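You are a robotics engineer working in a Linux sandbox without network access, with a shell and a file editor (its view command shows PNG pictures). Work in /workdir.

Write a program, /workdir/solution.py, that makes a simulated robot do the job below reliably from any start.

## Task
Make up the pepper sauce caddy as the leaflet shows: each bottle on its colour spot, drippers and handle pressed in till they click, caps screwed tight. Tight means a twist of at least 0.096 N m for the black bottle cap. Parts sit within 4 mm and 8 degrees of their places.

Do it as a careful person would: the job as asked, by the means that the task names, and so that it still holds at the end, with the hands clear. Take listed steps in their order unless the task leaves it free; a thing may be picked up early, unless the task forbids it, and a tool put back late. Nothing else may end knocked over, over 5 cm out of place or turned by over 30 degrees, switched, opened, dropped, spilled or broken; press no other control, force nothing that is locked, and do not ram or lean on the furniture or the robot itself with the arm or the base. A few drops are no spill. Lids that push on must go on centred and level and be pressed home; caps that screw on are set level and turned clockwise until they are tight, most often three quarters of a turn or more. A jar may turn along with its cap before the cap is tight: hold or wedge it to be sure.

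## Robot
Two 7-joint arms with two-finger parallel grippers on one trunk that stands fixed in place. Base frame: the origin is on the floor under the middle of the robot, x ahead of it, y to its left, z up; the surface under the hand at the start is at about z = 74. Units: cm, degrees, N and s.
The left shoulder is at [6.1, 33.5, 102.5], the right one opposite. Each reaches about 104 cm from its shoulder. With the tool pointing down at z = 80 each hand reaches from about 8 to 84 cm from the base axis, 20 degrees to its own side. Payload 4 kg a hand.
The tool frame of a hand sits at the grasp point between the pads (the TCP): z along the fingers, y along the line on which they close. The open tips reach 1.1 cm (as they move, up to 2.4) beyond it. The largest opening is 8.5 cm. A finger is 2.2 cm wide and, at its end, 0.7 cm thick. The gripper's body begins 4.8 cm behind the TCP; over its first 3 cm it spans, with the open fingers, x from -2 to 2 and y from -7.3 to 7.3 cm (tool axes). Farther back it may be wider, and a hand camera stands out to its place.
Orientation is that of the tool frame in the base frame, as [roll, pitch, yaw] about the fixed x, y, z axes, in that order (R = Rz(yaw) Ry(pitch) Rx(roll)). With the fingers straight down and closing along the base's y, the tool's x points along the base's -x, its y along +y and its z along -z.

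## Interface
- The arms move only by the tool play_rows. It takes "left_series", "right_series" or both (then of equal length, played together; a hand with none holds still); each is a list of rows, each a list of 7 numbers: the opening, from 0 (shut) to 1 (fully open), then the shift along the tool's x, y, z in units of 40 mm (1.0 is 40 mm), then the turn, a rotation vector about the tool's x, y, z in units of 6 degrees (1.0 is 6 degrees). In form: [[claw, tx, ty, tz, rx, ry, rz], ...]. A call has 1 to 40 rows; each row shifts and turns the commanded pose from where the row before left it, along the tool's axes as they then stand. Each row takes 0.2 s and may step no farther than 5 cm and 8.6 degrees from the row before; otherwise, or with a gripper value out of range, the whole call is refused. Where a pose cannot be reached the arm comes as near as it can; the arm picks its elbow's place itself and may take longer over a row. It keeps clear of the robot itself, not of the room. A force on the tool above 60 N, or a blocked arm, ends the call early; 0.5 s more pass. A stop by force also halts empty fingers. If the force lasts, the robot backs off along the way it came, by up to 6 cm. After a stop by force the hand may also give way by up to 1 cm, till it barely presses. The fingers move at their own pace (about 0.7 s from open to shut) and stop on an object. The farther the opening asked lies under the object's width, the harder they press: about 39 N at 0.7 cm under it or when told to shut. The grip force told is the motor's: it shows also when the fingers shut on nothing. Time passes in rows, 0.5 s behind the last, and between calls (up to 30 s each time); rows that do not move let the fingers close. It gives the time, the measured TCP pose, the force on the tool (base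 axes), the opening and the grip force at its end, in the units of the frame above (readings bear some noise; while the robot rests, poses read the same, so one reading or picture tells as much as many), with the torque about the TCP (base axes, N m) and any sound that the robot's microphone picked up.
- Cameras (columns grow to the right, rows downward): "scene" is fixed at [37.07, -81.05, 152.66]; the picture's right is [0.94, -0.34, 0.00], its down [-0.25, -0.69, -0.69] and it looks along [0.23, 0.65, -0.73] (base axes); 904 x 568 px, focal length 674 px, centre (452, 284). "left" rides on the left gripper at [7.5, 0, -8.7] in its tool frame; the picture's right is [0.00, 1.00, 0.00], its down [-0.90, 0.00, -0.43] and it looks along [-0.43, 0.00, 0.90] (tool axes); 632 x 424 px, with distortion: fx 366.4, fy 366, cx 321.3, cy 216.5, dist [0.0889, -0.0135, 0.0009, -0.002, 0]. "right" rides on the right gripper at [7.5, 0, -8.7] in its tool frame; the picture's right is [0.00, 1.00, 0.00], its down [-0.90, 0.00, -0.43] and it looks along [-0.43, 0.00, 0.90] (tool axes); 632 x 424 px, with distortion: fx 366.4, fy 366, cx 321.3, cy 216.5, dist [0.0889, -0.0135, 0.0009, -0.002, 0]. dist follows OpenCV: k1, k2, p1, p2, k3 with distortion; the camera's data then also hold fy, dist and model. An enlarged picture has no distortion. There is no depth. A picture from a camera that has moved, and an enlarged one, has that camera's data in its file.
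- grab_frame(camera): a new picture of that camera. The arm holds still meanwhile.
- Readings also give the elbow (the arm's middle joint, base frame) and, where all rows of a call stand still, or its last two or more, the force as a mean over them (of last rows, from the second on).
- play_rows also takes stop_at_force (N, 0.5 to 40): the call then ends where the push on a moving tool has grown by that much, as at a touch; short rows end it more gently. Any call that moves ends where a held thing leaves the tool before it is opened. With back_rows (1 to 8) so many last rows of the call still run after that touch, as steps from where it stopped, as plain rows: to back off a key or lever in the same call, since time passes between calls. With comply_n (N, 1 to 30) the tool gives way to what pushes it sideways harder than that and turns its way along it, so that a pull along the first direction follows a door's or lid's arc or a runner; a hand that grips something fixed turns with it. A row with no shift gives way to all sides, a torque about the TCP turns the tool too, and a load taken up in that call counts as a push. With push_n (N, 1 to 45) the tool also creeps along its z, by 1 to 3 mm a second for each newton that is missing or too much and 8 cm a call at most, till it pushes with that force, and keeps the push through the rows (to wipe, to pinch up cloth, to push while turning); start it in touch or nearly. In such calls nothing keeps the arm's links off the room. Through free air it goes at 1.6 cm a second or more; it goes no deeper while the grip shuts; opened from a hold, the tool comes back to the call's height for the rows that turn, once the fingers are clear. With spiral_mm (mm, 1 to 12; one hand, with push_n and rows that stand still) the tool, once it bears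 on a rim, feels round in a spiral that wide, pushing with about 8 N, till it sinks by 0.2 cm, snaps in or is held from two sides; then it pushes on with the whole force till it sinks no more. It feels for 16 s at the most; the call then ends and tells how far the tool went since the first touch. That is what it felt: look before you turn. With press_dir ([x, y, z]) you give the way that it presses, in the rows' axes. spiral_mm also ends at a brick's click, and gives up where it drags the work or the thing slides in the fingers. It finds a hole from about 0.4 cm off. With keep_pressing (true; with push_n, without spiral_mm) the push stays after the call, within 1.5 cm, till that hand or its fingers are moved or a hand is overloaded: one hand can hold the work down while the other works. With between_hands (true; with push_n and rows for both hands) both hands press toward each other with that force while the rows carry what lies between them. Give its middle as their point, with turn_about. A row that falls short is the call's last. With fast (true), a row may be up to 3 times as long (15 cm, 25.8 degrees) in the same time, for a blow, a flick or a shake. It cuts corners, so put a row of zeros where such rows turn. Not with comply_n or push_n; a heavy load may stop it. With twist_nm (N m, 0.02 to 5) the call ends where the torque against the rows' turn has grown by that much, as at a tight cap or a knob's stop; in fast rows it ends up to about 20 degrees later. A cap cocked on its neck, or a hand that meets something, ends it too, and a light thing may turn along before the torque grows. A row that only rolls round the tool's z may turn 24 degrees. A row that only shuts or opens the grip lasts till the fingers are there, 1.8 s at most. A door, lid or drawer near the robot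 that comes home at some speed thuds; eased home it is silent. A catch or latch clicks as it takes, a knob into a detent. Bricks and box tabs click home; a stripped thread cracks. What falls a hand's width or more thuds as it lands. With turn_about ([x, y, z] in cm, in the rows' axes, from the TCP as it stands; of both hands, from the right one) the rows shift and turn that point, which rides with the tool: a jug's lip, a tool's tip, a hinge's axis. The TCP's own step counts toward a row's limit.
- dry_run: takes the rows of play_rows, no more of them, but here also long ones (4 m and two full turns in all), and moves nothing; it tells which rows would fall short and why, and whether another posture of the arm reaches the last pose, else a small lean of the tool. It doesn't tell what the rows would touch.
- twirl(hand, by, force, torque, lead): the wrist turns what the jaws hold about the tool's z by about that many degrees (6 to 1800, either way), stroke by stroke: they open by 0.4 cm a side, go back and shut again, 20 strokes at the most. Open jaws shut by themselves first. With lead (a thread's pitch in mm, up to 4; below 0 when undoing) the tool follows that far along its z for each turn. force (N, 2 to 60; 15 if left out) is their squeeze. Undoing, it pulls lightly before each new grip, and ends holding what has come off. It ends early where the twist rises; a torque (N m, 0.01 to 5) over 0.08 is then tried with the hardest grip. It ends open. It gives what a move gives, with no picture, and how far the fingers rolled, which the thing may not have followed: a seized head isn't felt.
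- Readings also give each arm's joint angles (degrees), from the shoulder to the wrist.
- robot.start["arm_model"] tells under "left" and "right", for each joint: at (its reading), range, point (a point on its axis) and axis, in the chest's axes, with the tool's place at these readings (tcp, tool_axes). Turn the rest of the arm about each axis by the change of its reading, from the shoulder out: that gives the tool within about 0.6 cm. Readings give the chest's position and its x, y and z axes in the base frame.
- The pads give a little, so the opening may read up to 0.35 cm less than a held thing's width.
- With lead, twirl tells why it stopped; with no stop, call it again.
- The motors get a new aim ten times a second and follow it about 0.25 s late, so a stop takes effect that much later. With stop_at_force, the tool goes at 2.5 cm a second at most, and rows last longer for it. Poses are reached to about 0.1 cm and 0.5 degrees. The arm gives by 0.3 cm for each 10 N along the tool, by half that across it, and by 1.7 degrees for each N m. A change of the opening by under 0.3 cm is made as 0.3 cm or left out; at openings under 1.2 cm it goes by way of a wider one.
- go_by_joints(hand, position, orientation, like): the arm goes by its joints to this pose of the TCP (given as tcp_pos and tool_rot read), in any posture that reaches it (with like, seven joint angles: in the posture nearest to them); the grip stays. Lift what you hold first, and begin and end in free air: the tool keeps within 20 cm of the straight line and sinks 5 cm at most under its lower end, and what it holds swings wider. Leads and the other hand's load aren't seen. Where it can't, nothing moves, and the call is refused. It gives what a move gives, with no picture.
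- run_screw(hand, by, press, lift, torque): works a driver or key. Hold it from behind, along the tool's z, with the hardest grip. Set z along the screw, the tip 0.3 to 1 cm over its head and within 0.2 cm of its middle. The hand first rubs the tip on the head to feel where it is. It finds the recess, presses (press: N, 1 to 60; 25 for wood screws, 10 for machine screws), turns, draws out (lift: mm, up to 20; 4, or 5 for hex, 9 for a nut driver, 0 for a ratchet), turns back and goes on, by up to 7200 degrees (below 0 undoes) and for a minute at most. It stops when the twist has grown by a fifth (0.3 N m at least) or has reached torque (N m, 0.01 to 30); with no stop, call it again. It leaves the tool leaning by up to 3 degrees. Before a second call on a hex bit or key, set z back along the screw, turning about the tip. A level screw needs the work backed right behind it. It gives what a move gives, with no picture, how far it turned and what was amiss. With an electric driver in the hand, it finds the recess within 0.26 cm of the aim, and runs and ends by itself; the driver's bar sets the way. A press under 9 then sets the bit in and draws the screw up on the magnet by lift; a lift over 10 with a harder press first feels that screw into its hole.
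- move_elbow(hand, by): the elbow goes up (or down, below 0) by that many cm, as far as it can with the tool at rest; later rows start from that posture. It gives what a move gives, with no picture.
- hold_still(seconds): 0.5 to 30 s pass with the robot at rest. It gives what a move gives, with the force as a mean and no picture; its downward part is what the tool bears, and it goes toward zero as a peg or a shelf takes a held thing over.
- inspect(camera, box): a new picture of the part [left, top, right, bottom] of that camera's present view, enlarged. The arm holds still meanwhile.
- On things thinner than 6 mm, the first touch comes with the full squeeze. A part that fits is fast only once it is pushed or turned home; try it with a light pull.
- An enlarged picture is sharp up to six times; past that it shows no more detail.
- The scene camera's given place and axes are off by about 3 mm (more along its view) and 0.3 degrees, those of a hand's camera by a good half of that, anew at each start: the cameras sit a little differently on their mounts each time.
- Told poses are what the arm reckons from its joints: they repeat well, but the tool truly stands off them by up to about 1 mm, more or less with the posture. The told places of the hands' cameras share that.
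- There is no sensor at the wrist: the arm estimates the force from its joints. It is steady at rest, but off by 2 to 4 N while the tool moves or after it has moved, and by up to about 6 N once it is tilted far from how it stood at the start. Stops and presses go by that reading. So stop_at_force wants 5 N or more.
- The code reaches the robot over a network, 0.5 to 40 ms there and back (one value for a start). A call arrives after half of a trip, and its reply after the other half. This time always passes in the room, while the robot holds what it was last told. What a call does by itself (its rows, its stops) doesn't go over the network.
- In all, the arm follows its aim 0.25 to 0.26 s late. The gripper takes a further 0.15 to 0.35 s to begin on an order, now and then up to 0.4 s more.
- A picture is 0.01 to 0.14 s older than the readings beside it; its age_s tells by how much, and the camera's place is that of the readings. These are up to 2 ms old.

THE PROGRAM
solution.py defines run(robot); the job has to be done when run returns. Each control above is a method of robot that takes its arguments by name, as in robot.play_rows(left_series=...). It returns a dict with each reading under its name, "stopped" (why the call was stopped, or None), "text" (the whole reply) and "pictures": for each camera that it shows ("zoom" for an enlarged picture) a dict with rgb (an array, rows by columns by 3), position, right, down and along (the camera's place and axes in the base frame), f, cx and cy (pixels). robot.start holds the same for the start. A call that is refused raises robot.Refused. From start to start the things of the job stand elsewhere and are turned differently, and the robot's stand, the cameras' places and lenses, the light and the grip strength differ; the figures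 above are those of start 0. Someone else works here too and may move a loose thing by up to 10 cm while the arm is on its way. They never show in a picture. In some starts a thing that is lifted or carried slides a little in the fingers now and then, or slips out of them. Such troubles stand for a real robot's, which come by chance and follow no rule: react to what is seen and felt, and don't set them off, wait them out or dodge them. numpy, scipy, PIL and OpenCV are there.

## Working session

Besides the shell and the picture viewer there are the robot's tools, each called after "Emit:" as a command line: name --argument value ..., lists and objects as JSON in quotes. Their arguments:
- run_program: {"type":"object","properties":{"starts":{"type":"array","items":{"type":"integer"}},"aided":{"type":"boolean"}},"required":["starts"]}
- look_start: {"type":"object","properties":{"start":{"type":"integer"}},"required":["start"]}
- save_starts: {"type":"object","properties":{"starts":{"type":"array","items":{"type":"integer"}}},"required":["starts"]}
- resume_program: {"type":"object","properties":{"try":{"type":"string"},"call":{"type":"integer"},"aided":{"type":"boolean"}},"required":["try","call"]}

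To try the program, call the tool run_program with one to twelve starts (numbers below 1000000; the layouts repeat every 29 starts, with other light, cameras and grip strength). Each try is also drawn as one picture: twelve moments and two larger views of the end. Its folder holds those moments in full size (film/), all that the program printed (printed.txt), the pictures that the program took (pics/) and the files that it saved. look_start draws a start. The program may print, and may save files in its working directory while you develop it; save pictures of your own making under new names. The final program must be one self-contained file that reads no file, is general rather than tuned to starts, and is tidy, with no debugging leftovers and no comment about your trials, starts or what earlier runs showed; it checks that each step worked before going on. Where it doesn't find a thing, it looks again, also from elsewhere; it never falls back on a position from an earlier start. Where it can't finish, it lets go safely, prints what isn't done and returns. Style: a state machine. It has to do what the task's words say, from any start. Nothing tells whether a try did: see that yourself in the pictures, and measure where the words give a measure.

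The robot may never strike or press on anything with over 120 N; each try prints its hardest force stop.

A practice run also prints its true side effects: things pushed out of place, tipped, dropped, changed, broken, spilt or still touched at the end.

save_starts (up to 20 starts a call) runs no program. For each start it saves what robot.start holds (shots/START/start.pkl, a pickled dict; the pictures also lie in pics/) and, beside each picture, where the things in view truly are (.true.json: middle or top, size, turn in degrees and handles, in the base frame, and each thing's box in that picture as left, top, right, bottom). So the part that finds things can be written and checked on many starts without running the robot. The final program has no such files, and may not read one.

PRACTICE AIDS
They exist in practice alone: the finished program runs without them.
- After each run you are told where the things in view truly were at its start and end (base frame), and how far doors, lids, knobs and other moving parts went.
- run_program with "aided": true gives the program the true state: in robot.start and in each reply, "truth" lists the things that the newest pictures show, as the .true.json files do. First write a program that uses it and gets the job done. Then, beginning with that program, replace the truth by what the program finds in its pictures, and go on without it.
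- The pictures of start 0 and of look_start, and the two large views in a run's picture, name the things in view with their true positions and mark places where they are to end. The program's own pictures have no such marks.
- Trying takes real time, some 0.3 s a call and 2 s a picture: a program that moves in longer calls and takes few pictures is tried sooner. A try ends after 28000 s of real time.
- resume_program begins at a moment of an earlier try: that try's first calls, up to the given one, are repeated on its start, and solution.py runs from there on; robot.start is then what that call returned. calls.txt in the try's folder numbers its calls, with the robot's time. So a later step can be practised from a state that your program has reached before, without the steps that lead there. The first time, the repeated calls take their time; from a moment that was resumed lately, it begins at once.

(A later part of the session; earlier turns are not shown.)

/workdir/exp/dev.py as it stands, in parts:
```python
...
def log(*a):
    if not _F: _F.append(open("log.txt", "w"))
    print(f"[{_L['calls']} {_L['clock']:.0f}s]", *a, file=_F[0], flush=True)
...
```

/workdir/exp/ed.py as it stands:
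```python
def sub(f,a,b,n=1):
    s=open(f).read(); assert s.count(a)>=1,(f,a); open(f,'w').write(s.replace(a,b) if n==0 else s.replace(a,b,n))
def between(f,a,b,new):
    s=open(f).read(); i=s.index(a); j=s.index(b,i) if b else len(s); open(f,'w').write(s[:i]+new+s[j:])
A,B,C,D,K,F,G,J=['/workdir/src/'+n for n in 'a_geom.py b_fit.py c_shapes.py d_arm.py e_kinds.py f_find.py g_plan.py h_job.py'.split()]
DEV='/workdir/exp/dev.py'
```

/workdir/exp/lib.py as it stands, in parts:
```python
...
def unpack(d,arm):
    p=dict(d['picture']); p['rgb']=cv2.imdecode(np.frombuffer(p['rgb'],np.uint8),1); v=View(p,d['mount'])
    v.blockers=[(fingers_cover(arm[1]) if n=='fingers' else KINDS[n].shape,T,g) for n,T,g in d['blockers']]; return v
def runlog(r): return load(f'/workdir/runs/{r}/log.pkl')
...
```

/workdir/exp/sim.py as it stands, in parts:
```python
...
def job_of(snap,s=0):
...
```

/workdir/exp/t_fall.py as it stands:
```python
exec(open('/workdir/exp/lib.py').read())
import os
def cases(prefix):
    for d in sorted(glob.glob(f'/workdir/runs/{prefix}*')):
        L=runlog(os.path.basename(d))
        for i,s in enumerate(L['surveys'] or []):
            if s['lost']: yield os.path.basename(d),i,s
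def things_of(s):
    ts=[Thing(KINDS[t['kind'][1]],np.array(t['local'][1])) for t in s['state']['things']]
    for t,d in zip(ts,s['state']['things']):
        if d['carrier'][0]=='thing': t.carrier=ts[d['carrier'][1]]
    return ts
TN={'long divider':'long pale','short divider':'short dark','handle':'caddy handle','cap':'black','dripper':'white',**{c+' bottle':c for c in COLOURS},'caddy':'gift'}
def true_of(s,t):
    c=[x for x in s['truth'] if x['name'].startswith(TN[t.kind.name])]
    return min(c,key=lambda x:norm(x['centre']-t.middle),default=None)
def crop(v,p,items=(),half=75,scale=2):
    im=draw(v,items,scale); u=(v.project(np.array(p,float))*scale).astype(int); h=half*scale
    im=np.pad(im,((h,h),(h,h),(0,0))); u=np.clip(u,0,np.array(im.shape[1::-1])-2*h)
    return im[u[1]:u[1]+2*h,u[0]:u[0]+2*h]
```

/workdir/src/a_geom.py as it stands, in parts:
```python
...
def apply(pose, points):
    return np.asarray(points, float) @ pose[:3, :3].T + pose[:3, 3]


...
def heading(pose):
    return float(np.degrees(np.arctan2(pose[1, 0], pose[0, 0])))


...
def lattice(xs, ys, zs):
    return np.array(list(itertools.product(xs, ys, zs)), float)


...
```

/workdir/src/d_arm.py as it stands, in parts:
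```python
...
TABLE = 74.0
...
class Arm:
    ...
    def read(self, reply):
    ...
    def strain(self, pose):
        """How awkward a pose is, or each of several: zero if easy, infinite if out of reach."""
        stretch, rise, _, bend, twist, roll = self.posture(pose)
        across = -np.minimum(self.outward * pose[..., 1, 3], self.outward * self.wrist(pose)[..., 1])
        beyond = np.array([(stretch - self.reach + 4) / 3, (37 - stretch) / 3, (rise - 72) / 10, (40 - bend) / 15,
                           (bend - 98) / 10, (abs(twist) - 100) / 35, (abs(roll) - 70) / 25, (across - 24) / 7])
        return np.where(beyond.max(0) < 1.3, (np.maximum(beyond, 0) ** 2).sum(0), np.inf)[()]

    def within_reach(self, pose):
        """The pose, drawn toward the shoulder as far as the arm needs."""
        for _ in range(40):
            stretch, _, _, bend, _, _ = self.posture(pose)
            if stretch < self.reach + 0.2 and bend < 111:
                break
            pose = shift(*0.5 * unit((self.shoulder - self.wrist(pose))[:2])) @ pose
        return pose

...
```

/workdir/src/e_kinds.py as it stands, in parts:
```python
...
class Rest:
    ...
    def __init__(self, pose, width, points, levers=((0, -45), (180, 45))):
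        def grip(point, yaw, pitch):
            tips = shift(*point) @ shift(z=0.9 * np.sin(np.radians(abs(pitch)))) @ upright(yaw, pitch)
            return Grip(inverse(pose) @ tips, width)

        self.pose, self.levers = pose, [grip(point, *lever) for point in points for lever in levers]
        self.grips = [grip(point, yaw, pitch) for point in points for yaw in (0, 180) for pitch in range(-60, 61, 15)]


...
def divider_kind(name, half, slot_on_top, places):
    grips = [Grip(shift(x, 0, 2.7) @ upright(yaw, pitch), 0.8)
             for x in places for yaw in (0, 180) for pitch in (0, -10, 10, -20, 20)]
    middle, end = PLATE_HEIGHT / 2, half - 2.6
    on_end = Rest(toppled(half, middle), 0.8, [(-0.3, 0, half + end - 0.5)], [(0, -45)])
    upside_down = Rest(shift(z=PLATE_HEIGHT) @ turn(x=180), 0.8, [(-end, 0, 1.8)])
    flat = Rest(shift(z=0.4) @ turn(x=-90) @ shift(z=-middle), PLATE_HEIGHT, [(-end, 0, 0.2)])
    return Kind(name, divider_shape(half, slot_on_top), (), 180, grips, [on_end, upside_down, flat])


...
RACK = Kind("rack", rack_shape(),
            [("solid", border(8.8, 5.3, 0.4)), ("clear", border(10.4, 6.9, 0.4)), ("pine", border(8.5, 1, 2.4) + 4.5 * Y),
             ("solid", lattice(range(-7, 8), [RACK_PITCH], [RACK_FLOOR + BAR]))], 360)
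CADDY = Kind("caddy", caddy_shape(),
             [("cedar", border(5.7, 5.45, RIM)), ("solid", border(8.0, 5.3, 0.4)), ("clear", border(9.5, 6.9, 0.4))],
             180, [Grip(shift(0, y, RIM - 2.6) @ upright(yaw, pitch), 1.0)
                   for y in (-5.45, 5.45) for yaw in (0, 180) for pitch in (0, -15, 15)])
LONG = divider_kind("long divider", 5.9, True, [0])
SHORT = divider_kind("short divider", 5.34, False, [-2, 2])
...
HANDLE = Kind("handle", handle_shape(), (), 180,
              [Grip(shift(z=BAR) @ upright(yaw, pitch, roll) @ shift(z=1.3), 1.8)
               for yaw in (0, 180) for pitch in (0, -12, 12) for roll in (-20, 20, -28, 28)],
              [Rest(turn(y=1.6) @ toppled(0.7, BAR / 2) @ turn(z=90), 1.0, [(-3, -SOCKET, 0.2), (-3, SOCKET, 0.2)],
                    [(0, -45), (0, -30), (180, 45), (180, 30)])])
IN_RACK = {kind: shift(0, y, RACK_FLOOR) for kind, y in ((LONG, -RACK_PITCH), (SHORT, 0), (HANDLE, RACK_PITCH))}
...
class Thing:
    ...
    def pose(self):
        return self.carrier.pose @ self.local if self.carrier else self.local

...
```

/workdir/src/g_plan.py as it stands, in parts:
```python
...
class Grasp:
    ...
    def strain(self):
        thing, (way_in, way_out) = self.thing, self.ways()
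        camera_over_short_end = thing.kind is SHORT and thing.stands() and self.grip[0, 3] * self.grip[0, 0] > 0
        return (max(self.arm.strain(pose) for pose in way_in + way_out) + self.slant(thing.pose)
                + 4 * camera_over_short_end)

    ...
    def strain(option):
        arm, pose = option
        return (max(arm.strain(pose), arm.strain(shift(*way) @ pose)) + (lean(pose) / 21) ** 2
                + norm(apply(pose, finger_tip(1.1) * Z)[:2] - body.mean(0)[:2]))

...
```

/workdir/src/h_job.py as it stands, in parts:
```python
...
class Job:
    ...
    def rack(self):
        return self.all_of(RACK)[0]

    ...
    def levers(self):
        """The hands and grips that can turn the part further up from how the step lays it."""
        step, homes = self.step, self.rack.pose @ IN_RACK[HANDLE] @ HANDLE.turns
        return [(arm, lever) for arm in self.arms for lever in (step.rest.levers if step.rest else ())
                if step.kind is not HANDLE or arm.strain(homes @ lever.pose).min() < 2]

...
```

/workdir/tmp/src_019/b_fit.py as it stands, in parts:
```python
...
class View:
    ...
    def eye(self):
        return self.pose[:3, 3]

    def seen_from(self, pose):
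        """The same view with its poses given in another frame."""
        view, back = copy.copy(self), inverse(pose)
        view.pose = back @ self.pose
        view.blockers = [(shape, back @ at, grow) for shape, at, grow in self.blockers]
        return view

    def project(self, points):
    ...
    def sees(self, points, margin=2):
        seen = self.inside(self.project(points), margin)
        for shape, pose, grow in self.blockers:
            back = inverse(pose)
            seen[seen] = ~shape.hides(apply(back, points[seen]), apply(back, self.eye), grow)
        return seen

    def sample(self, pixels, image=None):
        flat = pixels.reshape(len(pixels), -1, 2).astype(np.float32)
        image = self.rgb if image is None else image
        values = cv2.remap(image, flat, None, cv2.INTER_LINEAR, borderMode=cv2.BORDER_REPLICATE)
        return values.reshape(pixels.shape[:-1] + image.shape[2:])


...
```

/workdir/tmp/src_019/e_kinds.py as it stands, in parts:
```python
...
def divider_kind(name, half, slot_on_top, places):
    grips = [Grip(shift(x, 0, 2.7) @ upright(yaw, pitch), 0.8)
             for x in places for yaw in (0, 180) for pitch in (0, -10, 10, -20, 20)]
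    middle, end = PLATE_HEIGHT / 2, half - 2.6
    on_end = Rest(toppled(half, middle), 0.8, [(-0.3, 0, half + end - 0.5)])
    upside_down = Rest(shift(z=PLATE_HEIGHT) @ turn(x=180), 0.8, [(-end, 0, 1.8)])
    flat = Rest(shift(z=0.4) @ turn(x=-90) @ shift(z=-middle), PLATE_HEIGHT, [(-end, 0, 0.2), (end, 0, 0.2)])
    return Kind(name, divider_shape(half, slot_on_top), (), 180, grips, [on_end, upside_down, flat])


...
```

```bash
cd /workdir && cat > /tmp/e.py <<'EOF'
exec(open('/workdir/exp/ed.py').read())
between(D,"        beyond = np.array([(stretch - self.reach + 4)","    def within_reach",'''        beyond = np.array([(stretch - self.reach + 4) / 3, (37 - stretch) / 3, (rise - 72) / 10, (bend - 98) / 10,
                           (abs(twist) - 100) / 35, (abs(roll) - 70) / 25, (across - 24) / 7])
        cost = (np.maximum(beyond, 0) ** 2).sum(0) + (np.maximum(40 - bend, 0) / 12) ** 2
        return np.where(beyond.max(0) < 1.3, cost, np.inf)[()]

''')
sub(K,"[grip(point, *lever) for point in points for lever in levers]","[grip(point, *lever) for point in points for lever in levers if point[0] <= 0]")
sub(K,"PLATE_HEIGHT, [(-end, 0, 0.2)])","PLATE_HEIGHT, [(-end, 0, 0.2), (end, 0, 0.2)])")
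sub(K,"[(0, -45), (0, -30), (180, 45), (180, 30)]","[(0, -45), (0, -30), (180, 60), (180, 45), (180, 30)]")
sub(J,"arm.strain(homes @ lever.pose).min() < 2]","arm.strain(homes @ lever.pose).min() < np.inf]")
EOF
python3 /tmp/e.py; cat > /tmp/t.py <<'EOF'
exec(open('/workdir/exp/sim.py').read())
for r in ['016_start2','016_start3','016_start8','016_start11','016_start13','016_start14','011_start0','011_start1','011_start4','011_start5','011_start6','011_start7','011_start10','011_start12']:
    j=job_of(runlog(r)['states'][0][1],int(r[9:])); homes=j.rack.pose@IN_RACK[HANDLE]@HANDLE.turns
    print(r[9:],homes[0][:2,3].round(),round(heading(homes[0])),[' '.join(f"{a.strain(homes@l.pose).min():.0f}" for l in HANDLE.rests[0].levers) for a in j.arms[::-1]])
EOF
python3 /tmp/t.py; export W=110;  timeout 400 python3 exp/t_stand.py handle 20 0
```

```text
2 [72. 26.] -96 ['inf inf inf inf inf inf inf inf inf inf', 'inf inf inf inf inf 0 0 inf 0 0']
3 [64. 25.] -57 ['2 inf 1 1 inf 0 2 0 0 0', '2 inf inf 3 inf 5 inf inf 7 inf']
8 [76. 23.] -86 ['inf inf inf inf inf 3 inf 2 3 inf', 'inf inf inf inf inf 0 0 inf 0 0']
11 [72. 23.] -105 ['inf inf inf inf inf inf inf inf inf inf', 'inf inf inf inf inf 0 0 inf 0 0']
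13 [68. 33.] -114 ['1 inf 1 1 inf inf inf 4 inf inf', 'inf inf inf inf inf inf inf inf inf inf']
14 [65. 28.] -78 ['inf inf 6 inf inf inf inf 2 inf inf', 'inf inf inf inf inf 0 1 1 0 1']
0 [82. 19.] -86 ['6 inf inf 6 inf 2 inf 2 2 inf', 'inf inf inf inf inf 0 1 inf 1 1']
1 [72. 14.] -89 ['inf inf inf inf inf 2 inf 1 2 inf', '0 0 inf 0 0 0 3 1 0 2']
4 [82. 29.] -104 ['3 inf inf 3 inf 9 inf inf 9 inf', 'inf inf inf inf inf inf inf inf inf inf']
5 [84. 25.] -78 ['5 inf inf 5 inf 1 inf 1 1 inf', 'inf inf inf inf inf inf 1 inf inf 1']
6 [72. 23.] -118 ['2 inf 1 2 inf inf inf 4 inf inf', 'inf inf inf inf inf inf inf inf inf inf']
7 [63. 28.] -99 ['inf inf 6 inf inf inf inf inf inf inf', 'inf inf inf inf inf 0 0 1 0 0']
10 [83. 21.] -92 ['9 inf inf inf inf 5 inf inf 5 inf', 'inf inf inf inf inf 1 0 inf 2 0']
12 [70. 17.] -94 ['inf inf inf inf inf inf inf 3 inf inf', 'inf 1 inf inf 1 0 1 0 0 1']
12 3 0 [59. 26.] OK  drag l30>30L(1s) l45>43R(0s) l23>23=(0s)
15 3 0 [68.  3.] OK  drag l15>15L(1s) r45>43R(0s) l23>23=(0s)
17 10 0 [60. 12.] OK  l15>15L(1s) l45>43R(0s) !path s55-64 b8-104 t31 !path s55-55 b6-7 t18 !path s55-55 b5-6 t22 !path s54-54 b3-5 
18 12 0 [55. -1.] BAD drag drag drag drag drag drag drag drag drag drag drag drag drag drag [no clear grip on the h]
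handle 19 of 20 2s each
```

```bash
cd /workdir && cat > /tmp/t.py <<'EOF'
exec(open('/workdir/exp/t_fall.py').read())
def ratios(view):
    top = lattice(np.arange(30, 85, 1.5), np.arange(-55, 55, 1.5), [TABLE])
    table = np.median(view.sample(view.project(top[view.sees(top)])[None])[0], 0)
    ratio = np.log((cv2.GaussianBlur(view.rgb, (0, 0), 0.8) + 4) / (table + 4))
    return np.dstack([ratio[..., 0] - ratio[..., 1], ratio[..., 2] - ratio[..., 1], ratio.mean(2)]).astype(np.float32)
acc={}
for d in sorted(glob.glob('runs/01[469]_*')):
    try: L=runlog(os.path.basename(d))
    except Exception: continue
    s=L['surveys'][0]; ts=things_of(dict(state=L['states'][0][1]))
    for v in s['views'][2:]:
        v=unpack(*v); R=ratios(v)
        for t in ts:
            if t.kind in (LONG,SHORT,HANDLE,RACK,CADDY):
                rng=np.random.default_rng(0); sh=t.kind.shape
                pts=[]
                for lo,hi in sh.boxes:
                    q=rng.uniform(lo+(hi-lo)*.25,hi-(hi-lo)*.25,(20,3)); pts.append(q)
                p=apply(t.pose,np.vstack(pts)); vv=v.seen_from(np.eye(4)); vv.blockers+=[(o.kind.shape,o.pose,.25) for o in ts if o is not t]
                p=p[vv.sees(p)]
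                if len(p): acc.setdefault(t.kind.name,[]).append(v.sample(v.project(p)[None],R)[0])
for k,a in acc.items():
    a=np.vstack(a); print(k,len(a),*[np.percentile(a[:,i],[5,25,50,75,95]) for i in range(3)])
EOF
python3 /tmp/t.py
```

```text
caddy 23069 [0.52 0.77 0.82 0.9  1.  ] [-0.59 -0.45 -0.34 -0.28 -0.17] [-1.24 -0.8  -0.37 -0.12  0.06]
rack 4956 [0.57 0.6  0.63 0.67 0.72] [-0.48 -0.4  -0.36 -0.3  -0.24] [-0.94 -0.62 -0.38 -0.17 -0.06]
long divider 4411 [0.57 0.6  0.62 0.65 0.7 ] [-0.49 -0.45 -0.4  -0.36 -0.31] [-0.84 -0.51 -0.37 -0.17  0.1 ]
short divider 4593 [0.59 0.65 0.73 0.79 0.83] [-0.44 -0.37 -0.31 -0.16 -0.09] [-1.55 -1.3  -1.11 -0.55 -0.32]
handle 8352 [0.56 0.6  0.63 0.67 0.83] [-0.45 -0.42 -0.4  -0.36 -0.3 ] [-0.56 -0.45 -0.37 -0.27 -0.01]
```

```bash
cd /workdir && wc -l src/*.py && cat src/f_lost.py
```

```text
    93 src/a_geom.py
   237 src/b_fit.py
   194 src/c_shapes.py
   244 src/d_arm.py
   151 src/e_kinds.py
   118 src/f_find.py
   110 src/f_lost.py
   254 src/g_plan.py
   669 src/h_job.py
  2070 total


class Lookout(Survey):
    """Searches for a part that has fallen and may lie in any way, on the table or on the known things."""

    LEVELS = np.arange(0.2, 6.5, 0.4)
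    TILTS = ((0, 0), (25, 0), (-25, 0), (0, 22), (0, -22))

    def __init__(self, views, known):
        super().__init__(views)
        self.known, self.open = known, [mask.copy() for mask in self.unexplained]
        for thing in known:
            self.explain(thing)
            if thing.kind.height > self.LEVELS[-1]:
                for view, mask in zip(views, self.open):
                    self.blank(view, mask, thing.kind.shape, thing.pose)
        self.fields = [self.field_of(*each) for each in zip(views, self.looks, self.unexplained)]

    def field_of(self, view, looks, unexplained):
        """For each pixel: the nearby edges that no known thing accounts for (a vector at twice their normal's
        angle), how far it differs from the table, and how far that is unexplained."""
        smooth = cv2.GaussianBlur(view.rgb, (0, 0), 0.8)
        dy, dx = np.array(np.gradient(smooth, axis=(0, 1))) * 120 / (60 + smooth.mean(2, keepdims=True))
        doubled = np.stack([(dx * dx - dy * dy).sum(2), 2 * (dx * dy).sum(2)], -1)
        edges = (doubled / (norm(doubled)[..., None] + 8.0 ** 2)).astype(np.float32)
        for thing in self.known:
            shape, eye = thing.kind.shape, apply(inverse(thing.pose), view.eye)
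            points, tangents = shape.edges(eye)
            shown = ~shape.hides(points, eye)
            ends = points[shown, None] + tangents[shown, None] * [[-0.6], [0.6]] * shape.spacing
            cv2.polylines(edges, np.rint(view.project(apply(thing.pose, ends))).astype(np.int32), False, 0, 3)
        blur = 0.35 * view.focal[0] / max(20, view.eye[2] - TABLE)
        return np.dstack([0.7 * blur * cv2.GaussianBlur(edges, (0, 0), blur), looks["solid"],
                          looks["solid"] * unexplained]).astype(np.float32)

    def likely_spots(self, near, count):
        """Places where something is that is not the bare table, the unexplained and the near ones first."""
        spots = lattice(self.XS[::2], self.YS[::2], [TABLE])
        solid = np.max([self.evidence("solid", height)[::2, ::2].ravel() for height in (0.8, 2.5)], 0)
        seen = np.sum([view.inside(view.project(spots)) for view in self.views], 0) > 1
        return spots[np.argsort(-solid * seen / (1 + (norm(spots[:, :2] - near[:2]) / 12) ** 2))[:count]]

    def ground(self):
        """A map of how high the known things are, as far as a part could lie on them."""
        heights = np.zeros((len(self.XS), len(self.YS)))
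        for thing in self.known:
            i, j = np.nonzero(np.hypot(self.XS[:, None] - thing.pose[0, 3], self.YS - thing.pose[1, 3])
                              < thing.kind.radius)
            points = np.stack(np.broadcast_arrays(self.XS[i, None], self.YS[j, None], TABLE + self.LEVELS), -1)
            inside = thing.kind.shape.distance(apply(inverse(thing.pose), points)) < 0
            heights[i, j] = np.maximum(heights[i, j], (inside * (self.LEVELS + 0.2)).max(1))
        return heights

    def match(self, kind, pose, shifts):
        """How well the pictures bear out a part in a pose, for each of some shifts of it."""
        sums, counts, count = np.zeros((3, len(shifts))), np.zeros((2, len(shifts))), 40
        for view, field, is_open in zip(self.views, self.fields, self.open):
            eye = apply(inverse(pose), view.eye - shifts[0])
            points, tangents = kind.shape.edges(eye)
            shown = np.flatnonzero(~kind.shape.hides(points, eye))
            shown = shown[np.linspace(0, len(shown) - 1, count).astype(int)]
            pixels = view.project(shifts[:, None] + apply(pose, np.vstack([points[shown], kind.body])))
            ahead = view.project(shifts[0] + apply(pose, points[shown] + 0.1 * tangents[shown]))
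            du, dv = unit(ahead - pixels[0, :count]).T
            seen = view.sample(pixels, is_open) * view.inside(pixels)
            values = view.sample(pixels, field) * seen[..., None]
            along = np.clip(values[:, :count, 0] * (dv * dv - du * du) - values[:, :count, 1] * 2 * du * dv, -0.3, 1)
            sums += [along.sum(1), *values[:, count:, 2:].sum(1).T]
            counts += [seen[:, :count].sum(1), seen[:, count:].sum(1)]
        edges, solid, fresh = sums / (counts[[0, 1, 1]] + [[count], [2], [2]])
        return edges * solid ** 2 * (1 + fresh) / 2

    def guesses(self, kind, near, count):
        """The likeliest few poses, from dropping the part in many attitudes onto many spots."""
        spots, ground, found = self.likely_spots(near, 450), self.ground(), []
        for rest, tilt in itertools.product([np.eye(4)] + [rest.pose for rest in kind.rests], self.TILTS):
            for yaw in np.arange(0, 360, min(30, 70 / norm(kind.outline - kind.middle).max())):
                pose = frame(rotation=(turn(z=yaw) @ turn(*tilt) @ rest)[:3, :3]) @ shift(*-kind.body[0])
                under = apply(pose, kind.skin)
                cells = np.rint((spots[:, None, :2] + under[:, :2] - (self.XS[0], self.YS[0])) / self.STEP)
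                i, j = np.moveaxis(np.clip(cells, 0, np.array(ground.shape) - 1).astype(int), -1, 0)
                shifts = spots + np.outer((ground[i, j] - under[:, 2]).max(1), Z)
                scores = self.match(kind, pose, shifts)
                found.append((scores.max(), shift(*shifts[scores.argmax()]) @ pose))
        return [pose for _, pose in sorted(found, key=lambda pair: -pair[0])[:count]]

    def rate(self, kind, pose, near, spread, is_likely=False):
        """Fits a part's edges near a pose, with the doubt in level axes; gives a score and the pose.

        In a slot or seat most of its edges fall on known ones, so there the support alone may speak for it."""
        middle = shift(*apply(pose, kind.middle))

        def pose_of(n):
            return middle @ nudge(n) @ inverse(middle) @ pose
        numbers, support, _ = fit_edges(self.views, kind.shape, pose_of, spread, 0.06)
        score = max(support * self.match(kind, pose_of(numbers), np.zeros((1, 3)))[0], is_likely * 0.6 * (support - 0.42))
        return score / (1 + (norm(middle[:2, 3] - near[:2]) / 50) ** 2), pose_of(numbers)

    def locate(self, part, likely):
        """The pose of a part, if it is in sight: one of the likely ones, upright on the table, or fallen."""
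        kind, near = part.kind, part.middle
        fits = [self.rate(kind, pose, near, [0.3, 0.3, 0.15, 1.5, 1.5, 2], True) for pose in likely]
        standing = self.find(kind) if kind.marks else None
        if standing is not None:
            fits.append(self.rate(kind, standing, near, [0.1, 0.1, 0.001, 0.001, 0.001, 2]))
        fallen = [self.rate(kind, pose, near, [0.35, 0.35, 0.25, 6, 6, 5]) for pose in self.guesses(kind, near, 16)]
        fallen += [self.rate(kind, best_of(fallen) @ change, near, [0.2, 0.2, 0.15, 4, 4, 3])
                   for change in (np.eye(4), kind.flip, turn(z=15), turn(z=-15))]
        score, pose = max(fits + [(0.8 * score, pose) for score, pose in fallen], key=lambda fit: fit[0])
        return pose if score > 0.04 else None
```

```bash
cd /workdir && cat src/a_geom.py src/b_fit.py
```

```text
import contextlib
import copy
import functools
import itertools
import re

import cv2
import numpy as np
from scipy.spatial.transform import Rotation

# ----------------------------------------------------------------------------
# Frames (cm, degrees; poses are 4 x 4 matrices)
# ----------------------------------------------------------------------------

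X, Y, Z = np.eye(3)


def frame(position=(0, 0, 0), rotation=np.eye(3)):
    pose = np.eye(4)
    pose[:3, :3], pose[:3, 3] = rotation, position
    return pose


def shift(x=0.0, y=0.0, z=0.0):
    return frame((x, y, z))


def turn(x=0.0, y=0.0, z=0.0):
    """The turn by a rotation vector given in degrees."""
    return frame(rotation=cv2.Rodrigues(np.radians([x, y, z], dtype=float))[0])


def nudge(six):
    return shift(*six[:3]) @ turn(*six[3:])


def inverse(pose):
    return frame(-pose[:3, :3].T @ pose[:3, 3], pose[:3, :3].T)


def apply(pose, points):
    return np.asarray(points, float) @ pose[:3, :3].T + pose[:3, 3]


def rotation_vector(pose):
    return Rotation.from_matrix(pose[:3, :3]).as_rotvec(degrees=True)


def numbers_of(pose):
    return np.concatenate([pose[:3, 3], rotation_vector(pose)])


def heading(pose):
    return float(np.degrees(np.arctan2(pose[1, 0], pose[0, 0])))


def lean(pose):
    """The angle between a frame's z axis and the vertical."""
    return float(np.degrees(np.arccos(min(1.0, abs(pose[2, 2])))))


def wrap(angle, period=360.0):
    return (angle + period / 2) % period - period / 2


def dot(a, b):
    return np.einsum("...i,...i", a, b)


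def norm(vectors):
    return np.sqrt(dot(vectors, vectors))


def unit(vectors):
    return vectors / np.maximum(norm(vectors), 1e-9)[..., None]


def apart(a, b):
    """The level distance between two poses."""
    return float(norm(a[:2, 3] - b[:2, 3]))


def mirrored(*values):
    return itertools.product(*[(-v, v) for v in values])


def lattice(xs, ys, zs):
    return np.array(list(itertools.product(xs, ys, zs)), float)


def circle(radius, height, count=12):
    angles = np.linspace(0, 2 * np.pi, count, endpoint=False)
    return np.stack([radius * np.cos(angles), radius * np.sin(angles), np.full(count, height)], 1)


# ----------------------------------------------------------------------------
# Shapes, pictures, and the fit of a shape's edges to pictures
# ----------------------------------------------------------------------------

class Shape:
    """A rigid thing: the edges that show in a picture, and its solids (glass hides nothing)."""

    def __init__(self, spacing):
        self.spacing = spacing
        self.points, self.tangents = np.zeros((0, 3)), np.zeros((0, 3))
        self.rods, self.boxes, self.drums, self.glass = [], [], [], []

    def _add(self, points, tangents):
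        self.points = np.vstack([self.points, points])
        self.tangents = np.vstack([self.tangents, np.broadcast_to(tangents, points.shape)])

    def _along(self, a, b):
        count = max(1, int(norm(b - a) / self.spacing))
        return a + np.outer((np.arange(count) + 1) / (count + 1), b - a)

    def line(self, *corners):
        corners = np.array(corners, float)
        for a, b in zip(corners, corners[1:]):
            self._add(self._along(a, b), unit(b - a))

    def ring(self, centre, radius, u=X, v=Y, count=12):
        count = max(count, int(2 * np.pi * radius / self.spacing))
        angles = np.linspace(0, 2 * np.pi, count, endpoint=False)[:, None]
        self._add(centre + radius * (np.cos(angles) * u + np.sin(angles) * v),
                  np.cos(angles) * v - np.sin(angles) * u)

    def rod(self, a, b, radius):
        """The two outlines of a cylinder, which depend on where it is seen from."""
        a, b = np.array(a, float), np.array(b, float)
        self.rods.append((self._along(a, b), unit(b - a), radius))

    def box(self, a, b):
        self.boxes.append((np.minimum(a, b), np.maximum(a, b)))

    def block(self, a, b):
        """A box whose top shows its four edges."""
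        self.box(a, b)
        self.line((a[0], a[1], b[2]), (b[0], a[1], b[2]), b, (a[0], b[1], b[2]), (a[0], a[1], b[2]))

    def drum(self, radius, bottom, top):
        self.drums.append((radius, bottom, top))

    def edges(self, eye):
        points, tangents = [self.points], [self.tangents]
        for axis_points, axis, radius in self.rods:
            across = eye - axis_points[0]
            across -= axis * (across @ axis)
            cosine = min(0.99, radius / max(norm(across), 1e-6))
            for side in (-1, 1):
                sideways = side * np.sqrt(1 - cosine ** 2) * np.cross(axis, unit(across))
                points.append(axis_points + radius * (cosine * unit(across) + sideways))
                tangents.append(np.broadcast_to(axis, axis_points.shape))
        return np.vstack(points), np.vstack(tangents)

    def hides(self, points, eye, grow=-0.02):
        """Which of the points the solids hide from the eye (all in the shape's frame)."""
        ray = eye - points
        ray = np.where(np.abs(ray) < 1e-9, 1e-9, ray)
        hidden = np.zeros(len(points), bool)
        for low, high in self.boxes:
            a, b = (low - grow - points) / ray, (high + grow - points) / ray
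            enter, leave = np.minimum(a, b).max(1), np.maximum(a, b).min(1)
            hidden |= np.maximum(enter, 0) < np.minimum(leave, 1)
        for radius, bottom, top in self.drums:
            a, b = (bottom - grow - points[:, 2]) / ray[:, 2], (top + grow - points[:, 2]) / ray[:, 2]
            enter, leave = np.maximum(np.minimum(a, b), 0), np.minimum(np.maximum(a, b), 1)
            nearest = -(points[:, :2] * ray[:, :2]).sum(1) / (ray[:, :2] ** 2).sum(1)
            nearest = np.minimum(np.maximum(nearest, enter), leave)
            hidden |= (enter < leave) & (norm(points[:, :2] + nearest[:, None] * ray[:, :2]) < radius + grow)
        return hidden

    def distance(self, points):
        """How far each point is from the nearest solid (below zero inside it)."""
        beyond = [np.abs(points - (low + high) / 2) - (high - low) / 2 for low, high in self.boxes]
        beyond += [np.stack([norm(points[..., :2]) - radius,
                             np.abs(points[..., 2] - (bottom + top) / 2) - (top - bottom) / 2], -1)
                   for radius, bottom, top in self.drums + self.glass]
        return np.min([norm(np.maximum(b, 0)) + np.minimum(b.max(-1), 0) for b in beyond], 0)

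    def clouds(self, count=2):
        """For each solid, points on its outside."""
        angles = np.radians(np.arange(0, 360, 45))
        return ([lattice(*np.linspace(low, high, count).T) for low, high in self.boxes]
                + [np.array([(radius * np.cos(a), radius * np.sin(a), z) for a in angles for z in (bottom, top)])
                   for radius, bottom, top in self.drums + self.glass])


class View:
    """A picture with its camera's pose (x right, y down, z along) and what stands in the way."""

    def __init__(self, picture, mount=np.eye(4)):
        axes = np.array([picture[k] for k in ("right", "down", "along")], float).T
        self.told = frame(picture["position"], Rotation.from_matrix(axes).as_matrix())
        self.pose = self.told @ mount
        self.rgb = picture["rgb"].astype(np.float32)
        self.focal = np.array([picture["f"], picture.get("fy", picture["f"])], float)
        self.centre = np.array([picture["cx"], picture["cy"]], float) - 0.5
        self.distortion = picture.get("dist")
        self.size = np.array(self.rgb.shape[1::-1])
        self.blockers = []

    @property
    def eye(self):
        return self.pose[:3, 3]

    def seen_from(self, pose):
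        """The same view with its poses given in another frame."""
        view, back = copy.copy(self), inverse(pose)
        view.pose = back @ self.pose
        view.blockers = [(shape, back @ at, grow) for shape, at, grow in self.blockers]
        return view

    def project(self, points):
        local = (points - self.eye) @ self.pose[:3, :3]
        xy = np.clip(local[..., :2] / np.maximum(local[..., 2:], 1e-3), -1.6, 1.6)
        if self.distortion is not None:
            k1, k2, p1, p2, k3 = self.distortion
            x, y, r2 = xy[..., 0], xy[..., 1], np.minimum((xy ** 2).sum(-1), 2.0)
            gain = 1 + r2 * (k1 + r2 * (k2 + r2 * k3))
            xy = np.stack([x * gain + 2 * p1 * x * y + p2 * (r2 + 2 * x * x),
                           y * gain + p1 * (r2 + 2 * y * y) + 2 * p2 * x * y], -1)
        return xy * self.focal + self.centre

    def scale(self, point):
        """Pixels per cm at a point."""
        return self.focal[0] / max(1.0, (point - self.eye) @ self.pose[:3, 2])

    def inside(self, pixels, margin=2):
        return ((pixels >= margin) & (pixels < self.size - 1 - margin)).all(-1)

    def sees(self, points, margin=2):
        seen = self.inside(self.project(points), margin)
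        for shape, pose, grow in self.blockers:
            back = inverse(pose)
            seen[seen] = ~shape.hides(apply(back, points[seen]), apply(back, self.eye), grow)
        return seen

    def sample(self, pixels, image=None):
        flat = pixels.reshape(len(pixels), -1, 2).astype(np.float32)
        image = self.rgb if image is None else image
        values = cv2.remap(image, flat, None, cv2.INTER_LINEAR, borderMode=cv2.BORDER_REPLICATE)
        return values.reshape(pixels.shape[:-1] + image.shape[2:])


class EdgeProbe:
    """How strong an edge is at each distance across a shape's expected edges in one picture."""

    STEPS = 24

    def __init__(self, view, shape, pose, span):
        eye = apply(inverse(pose), view.eye)
        local, tangents = shape.edges(eye)
        points = apply(pose, local)
        pixels = view.project(points)
        scale = view.scale(points.mean(0))
        along = (view.project(points + 0.01 * tangents @ pose[:3, :3].T) - pixels) / (0.01 * scale)
        keep = view.sees(points, 5) & ~shape.hides(local, eye) & (norm(along) > 0.2)
        self.view, self.local, self.pixels, self.keep = view, local[keep], pixels[keep], keep
        self.count = int(keep.sum())
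        self.step = max(0.5, span * scale / self.STEPS)
        self.pixel = 1 / scale
        along = unit(along[keep])
        self.normal = along[:, ::-1] * [1, -1]
        if not self.count:
            return
        across = np.arange(-self.STEPS - 6, self.STEPS + 7) * self.step
        width = np.linspace(-1, 1, 7) * min(5.0, 0.25 * shape.spacing * scale)
        grid = (self.pixels[:, None, None] + across[:, None, None] * self.normal[:, None, None]
                + width[:, None] * along[:, None, None])
        profile = view.sample(grid).mean(2)
        profile = cv2.GaussianBlur(profile, (9, 1), max(0.8, 1.0 / self.step))
        slope = norm(profile[:, 2:] - profile[:, :-2]) / (2 * min(self.step, 1.0))
        slope = slope[:, 4:-4] * 120 / (60 + profile[:, 5:-5].mean(2))
        left, middle, right = slope[:, :-2], slope[:, 1:-1], slope[:, 2:]
        is_peak = (middle >= left) & (middle > right)
        between = 0.5 * (left - right) / np.minimum(left + right - 2 * middle, -1e-6)
        self.places = (np.arange(-self.STEPS, self.STEPS + 1) + between * is_peak) * self.step * self.pixel
        self.strength = is_peak * middle ** 2 / (middle ** 2 + 5.0 ** 2)

    def offsets(self, pose):
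        """How far (cm) the edges of the shape in this pose lie across from the probed ones."""
        return ((self.view.project(apply(pose, self.local)) - self.pixels) * self.normal).sum(1) * self.pixel


def fit_edges(views, shape, pose_of, spread, tolerance=0.03, start=None):
    """Fits pose_of(numbers) to the pictures; spread is the doubt about each number.

    Gives the numbers, the share of the edges that the pictures bear out, and the numbers' doubt."""
    spread = np.array(spread, float)
    numbers = np.zeros(len(spread)) if start is None else np.array(start, float)
    trials = np.random.default_rng(0).normal(size=(1500, len(spread)))
    support, doubt = 0.0, spread
    for stage, span in enumerate((None, 6 * tolerance, 4 * tolerance)):
        pose = pose_of(numbers)
        moved = [pose_of(numbers + step) for step in np.diag(spread * 0.01)]
        if span is None:
            corners = shape.edges(10 * Z)[0]
            reach = norm(np.hstack([apply(m, corners) - apply(pose, corners) for m in moved]))
            span = max(8 * tolerance, 200 * np.percentile(reach, 75))
        probes = [p for p in (EdgeProbe(v, shape, pose, span) for v in views) if p.count]
        if sum(p.count for p in probes) < 8:
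            return numbers, 0.0, spread
        slopes = np.vstack([np.stack([p.offsets(m) * 100 for m in moved], 1) for p in probes])
        places, strength = np.vstack([p.places for p in probes]), np.vstack([p.strength for p in probes])
        sharp = np.concatenate([np.full(p.count, max(tolerance, 0.9 * p.pixel)) for p in probes])
        prior, change = numbers / spread, np.zeros(len(spread))
        if stage == 0:
            cell = np.concatenate([np.full(p.count, p.step * p.pixel) for p in probes])
            rows = np.arange(len(cell))
            for size, blur in ((1.0, 3.0), (0.4, 1.8), (0.15, 1.2)):
                field = np.pad(cv2.GaussianBlur(strength, (13, 1), blur), ((0, 0), (1, 1)))
                guesses = change + size * trials * (np.arange(len(trials)) > 0)[:, None]
                columns = np.rint(guesses @ slopes.T / cell).astype(int) + EdgeProbe.STEPS + 1
                score = field[rows, np.clip(columns, 0, field.shape[1] - 1)].mean(1)
                change = guesses[np.argmax(score * np.exp(-0.01 * norm(prior + guesses) ** 2))]
        for widen in (2.5, 2.0, 1.5, 1.2, 1.0, 1.0):
            misses = places - (slopes @ change)[:, None]
            pull = strength * np.exp(-0.5 * (misses / (widen * sharp[:, None])) ** 2)
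            best = np.arange(len(pull)), pull.argmax(1)
            weight = pull[best] / (1.5 * sharp) ** 2
            normal = slopes.T @ (slopes * weight[:, None]) + np.eye(len(spread))
            change = change + np.linalg.solve(normal, slopes.T @ (weight * misses[best]) - prior - change)
        numbers = numbers + change * spread
        support, doubt = float(pull[best].mean()), np.sqrt(np.diag(np.linalg.inv(normal))) * spread
    return numbers, support, doubt


def best_of(fits):
    """Of several (support, pose), the pose that the pictures bear out best."""
    return max(fits, key=lambda fit: fit[0])[1]
```

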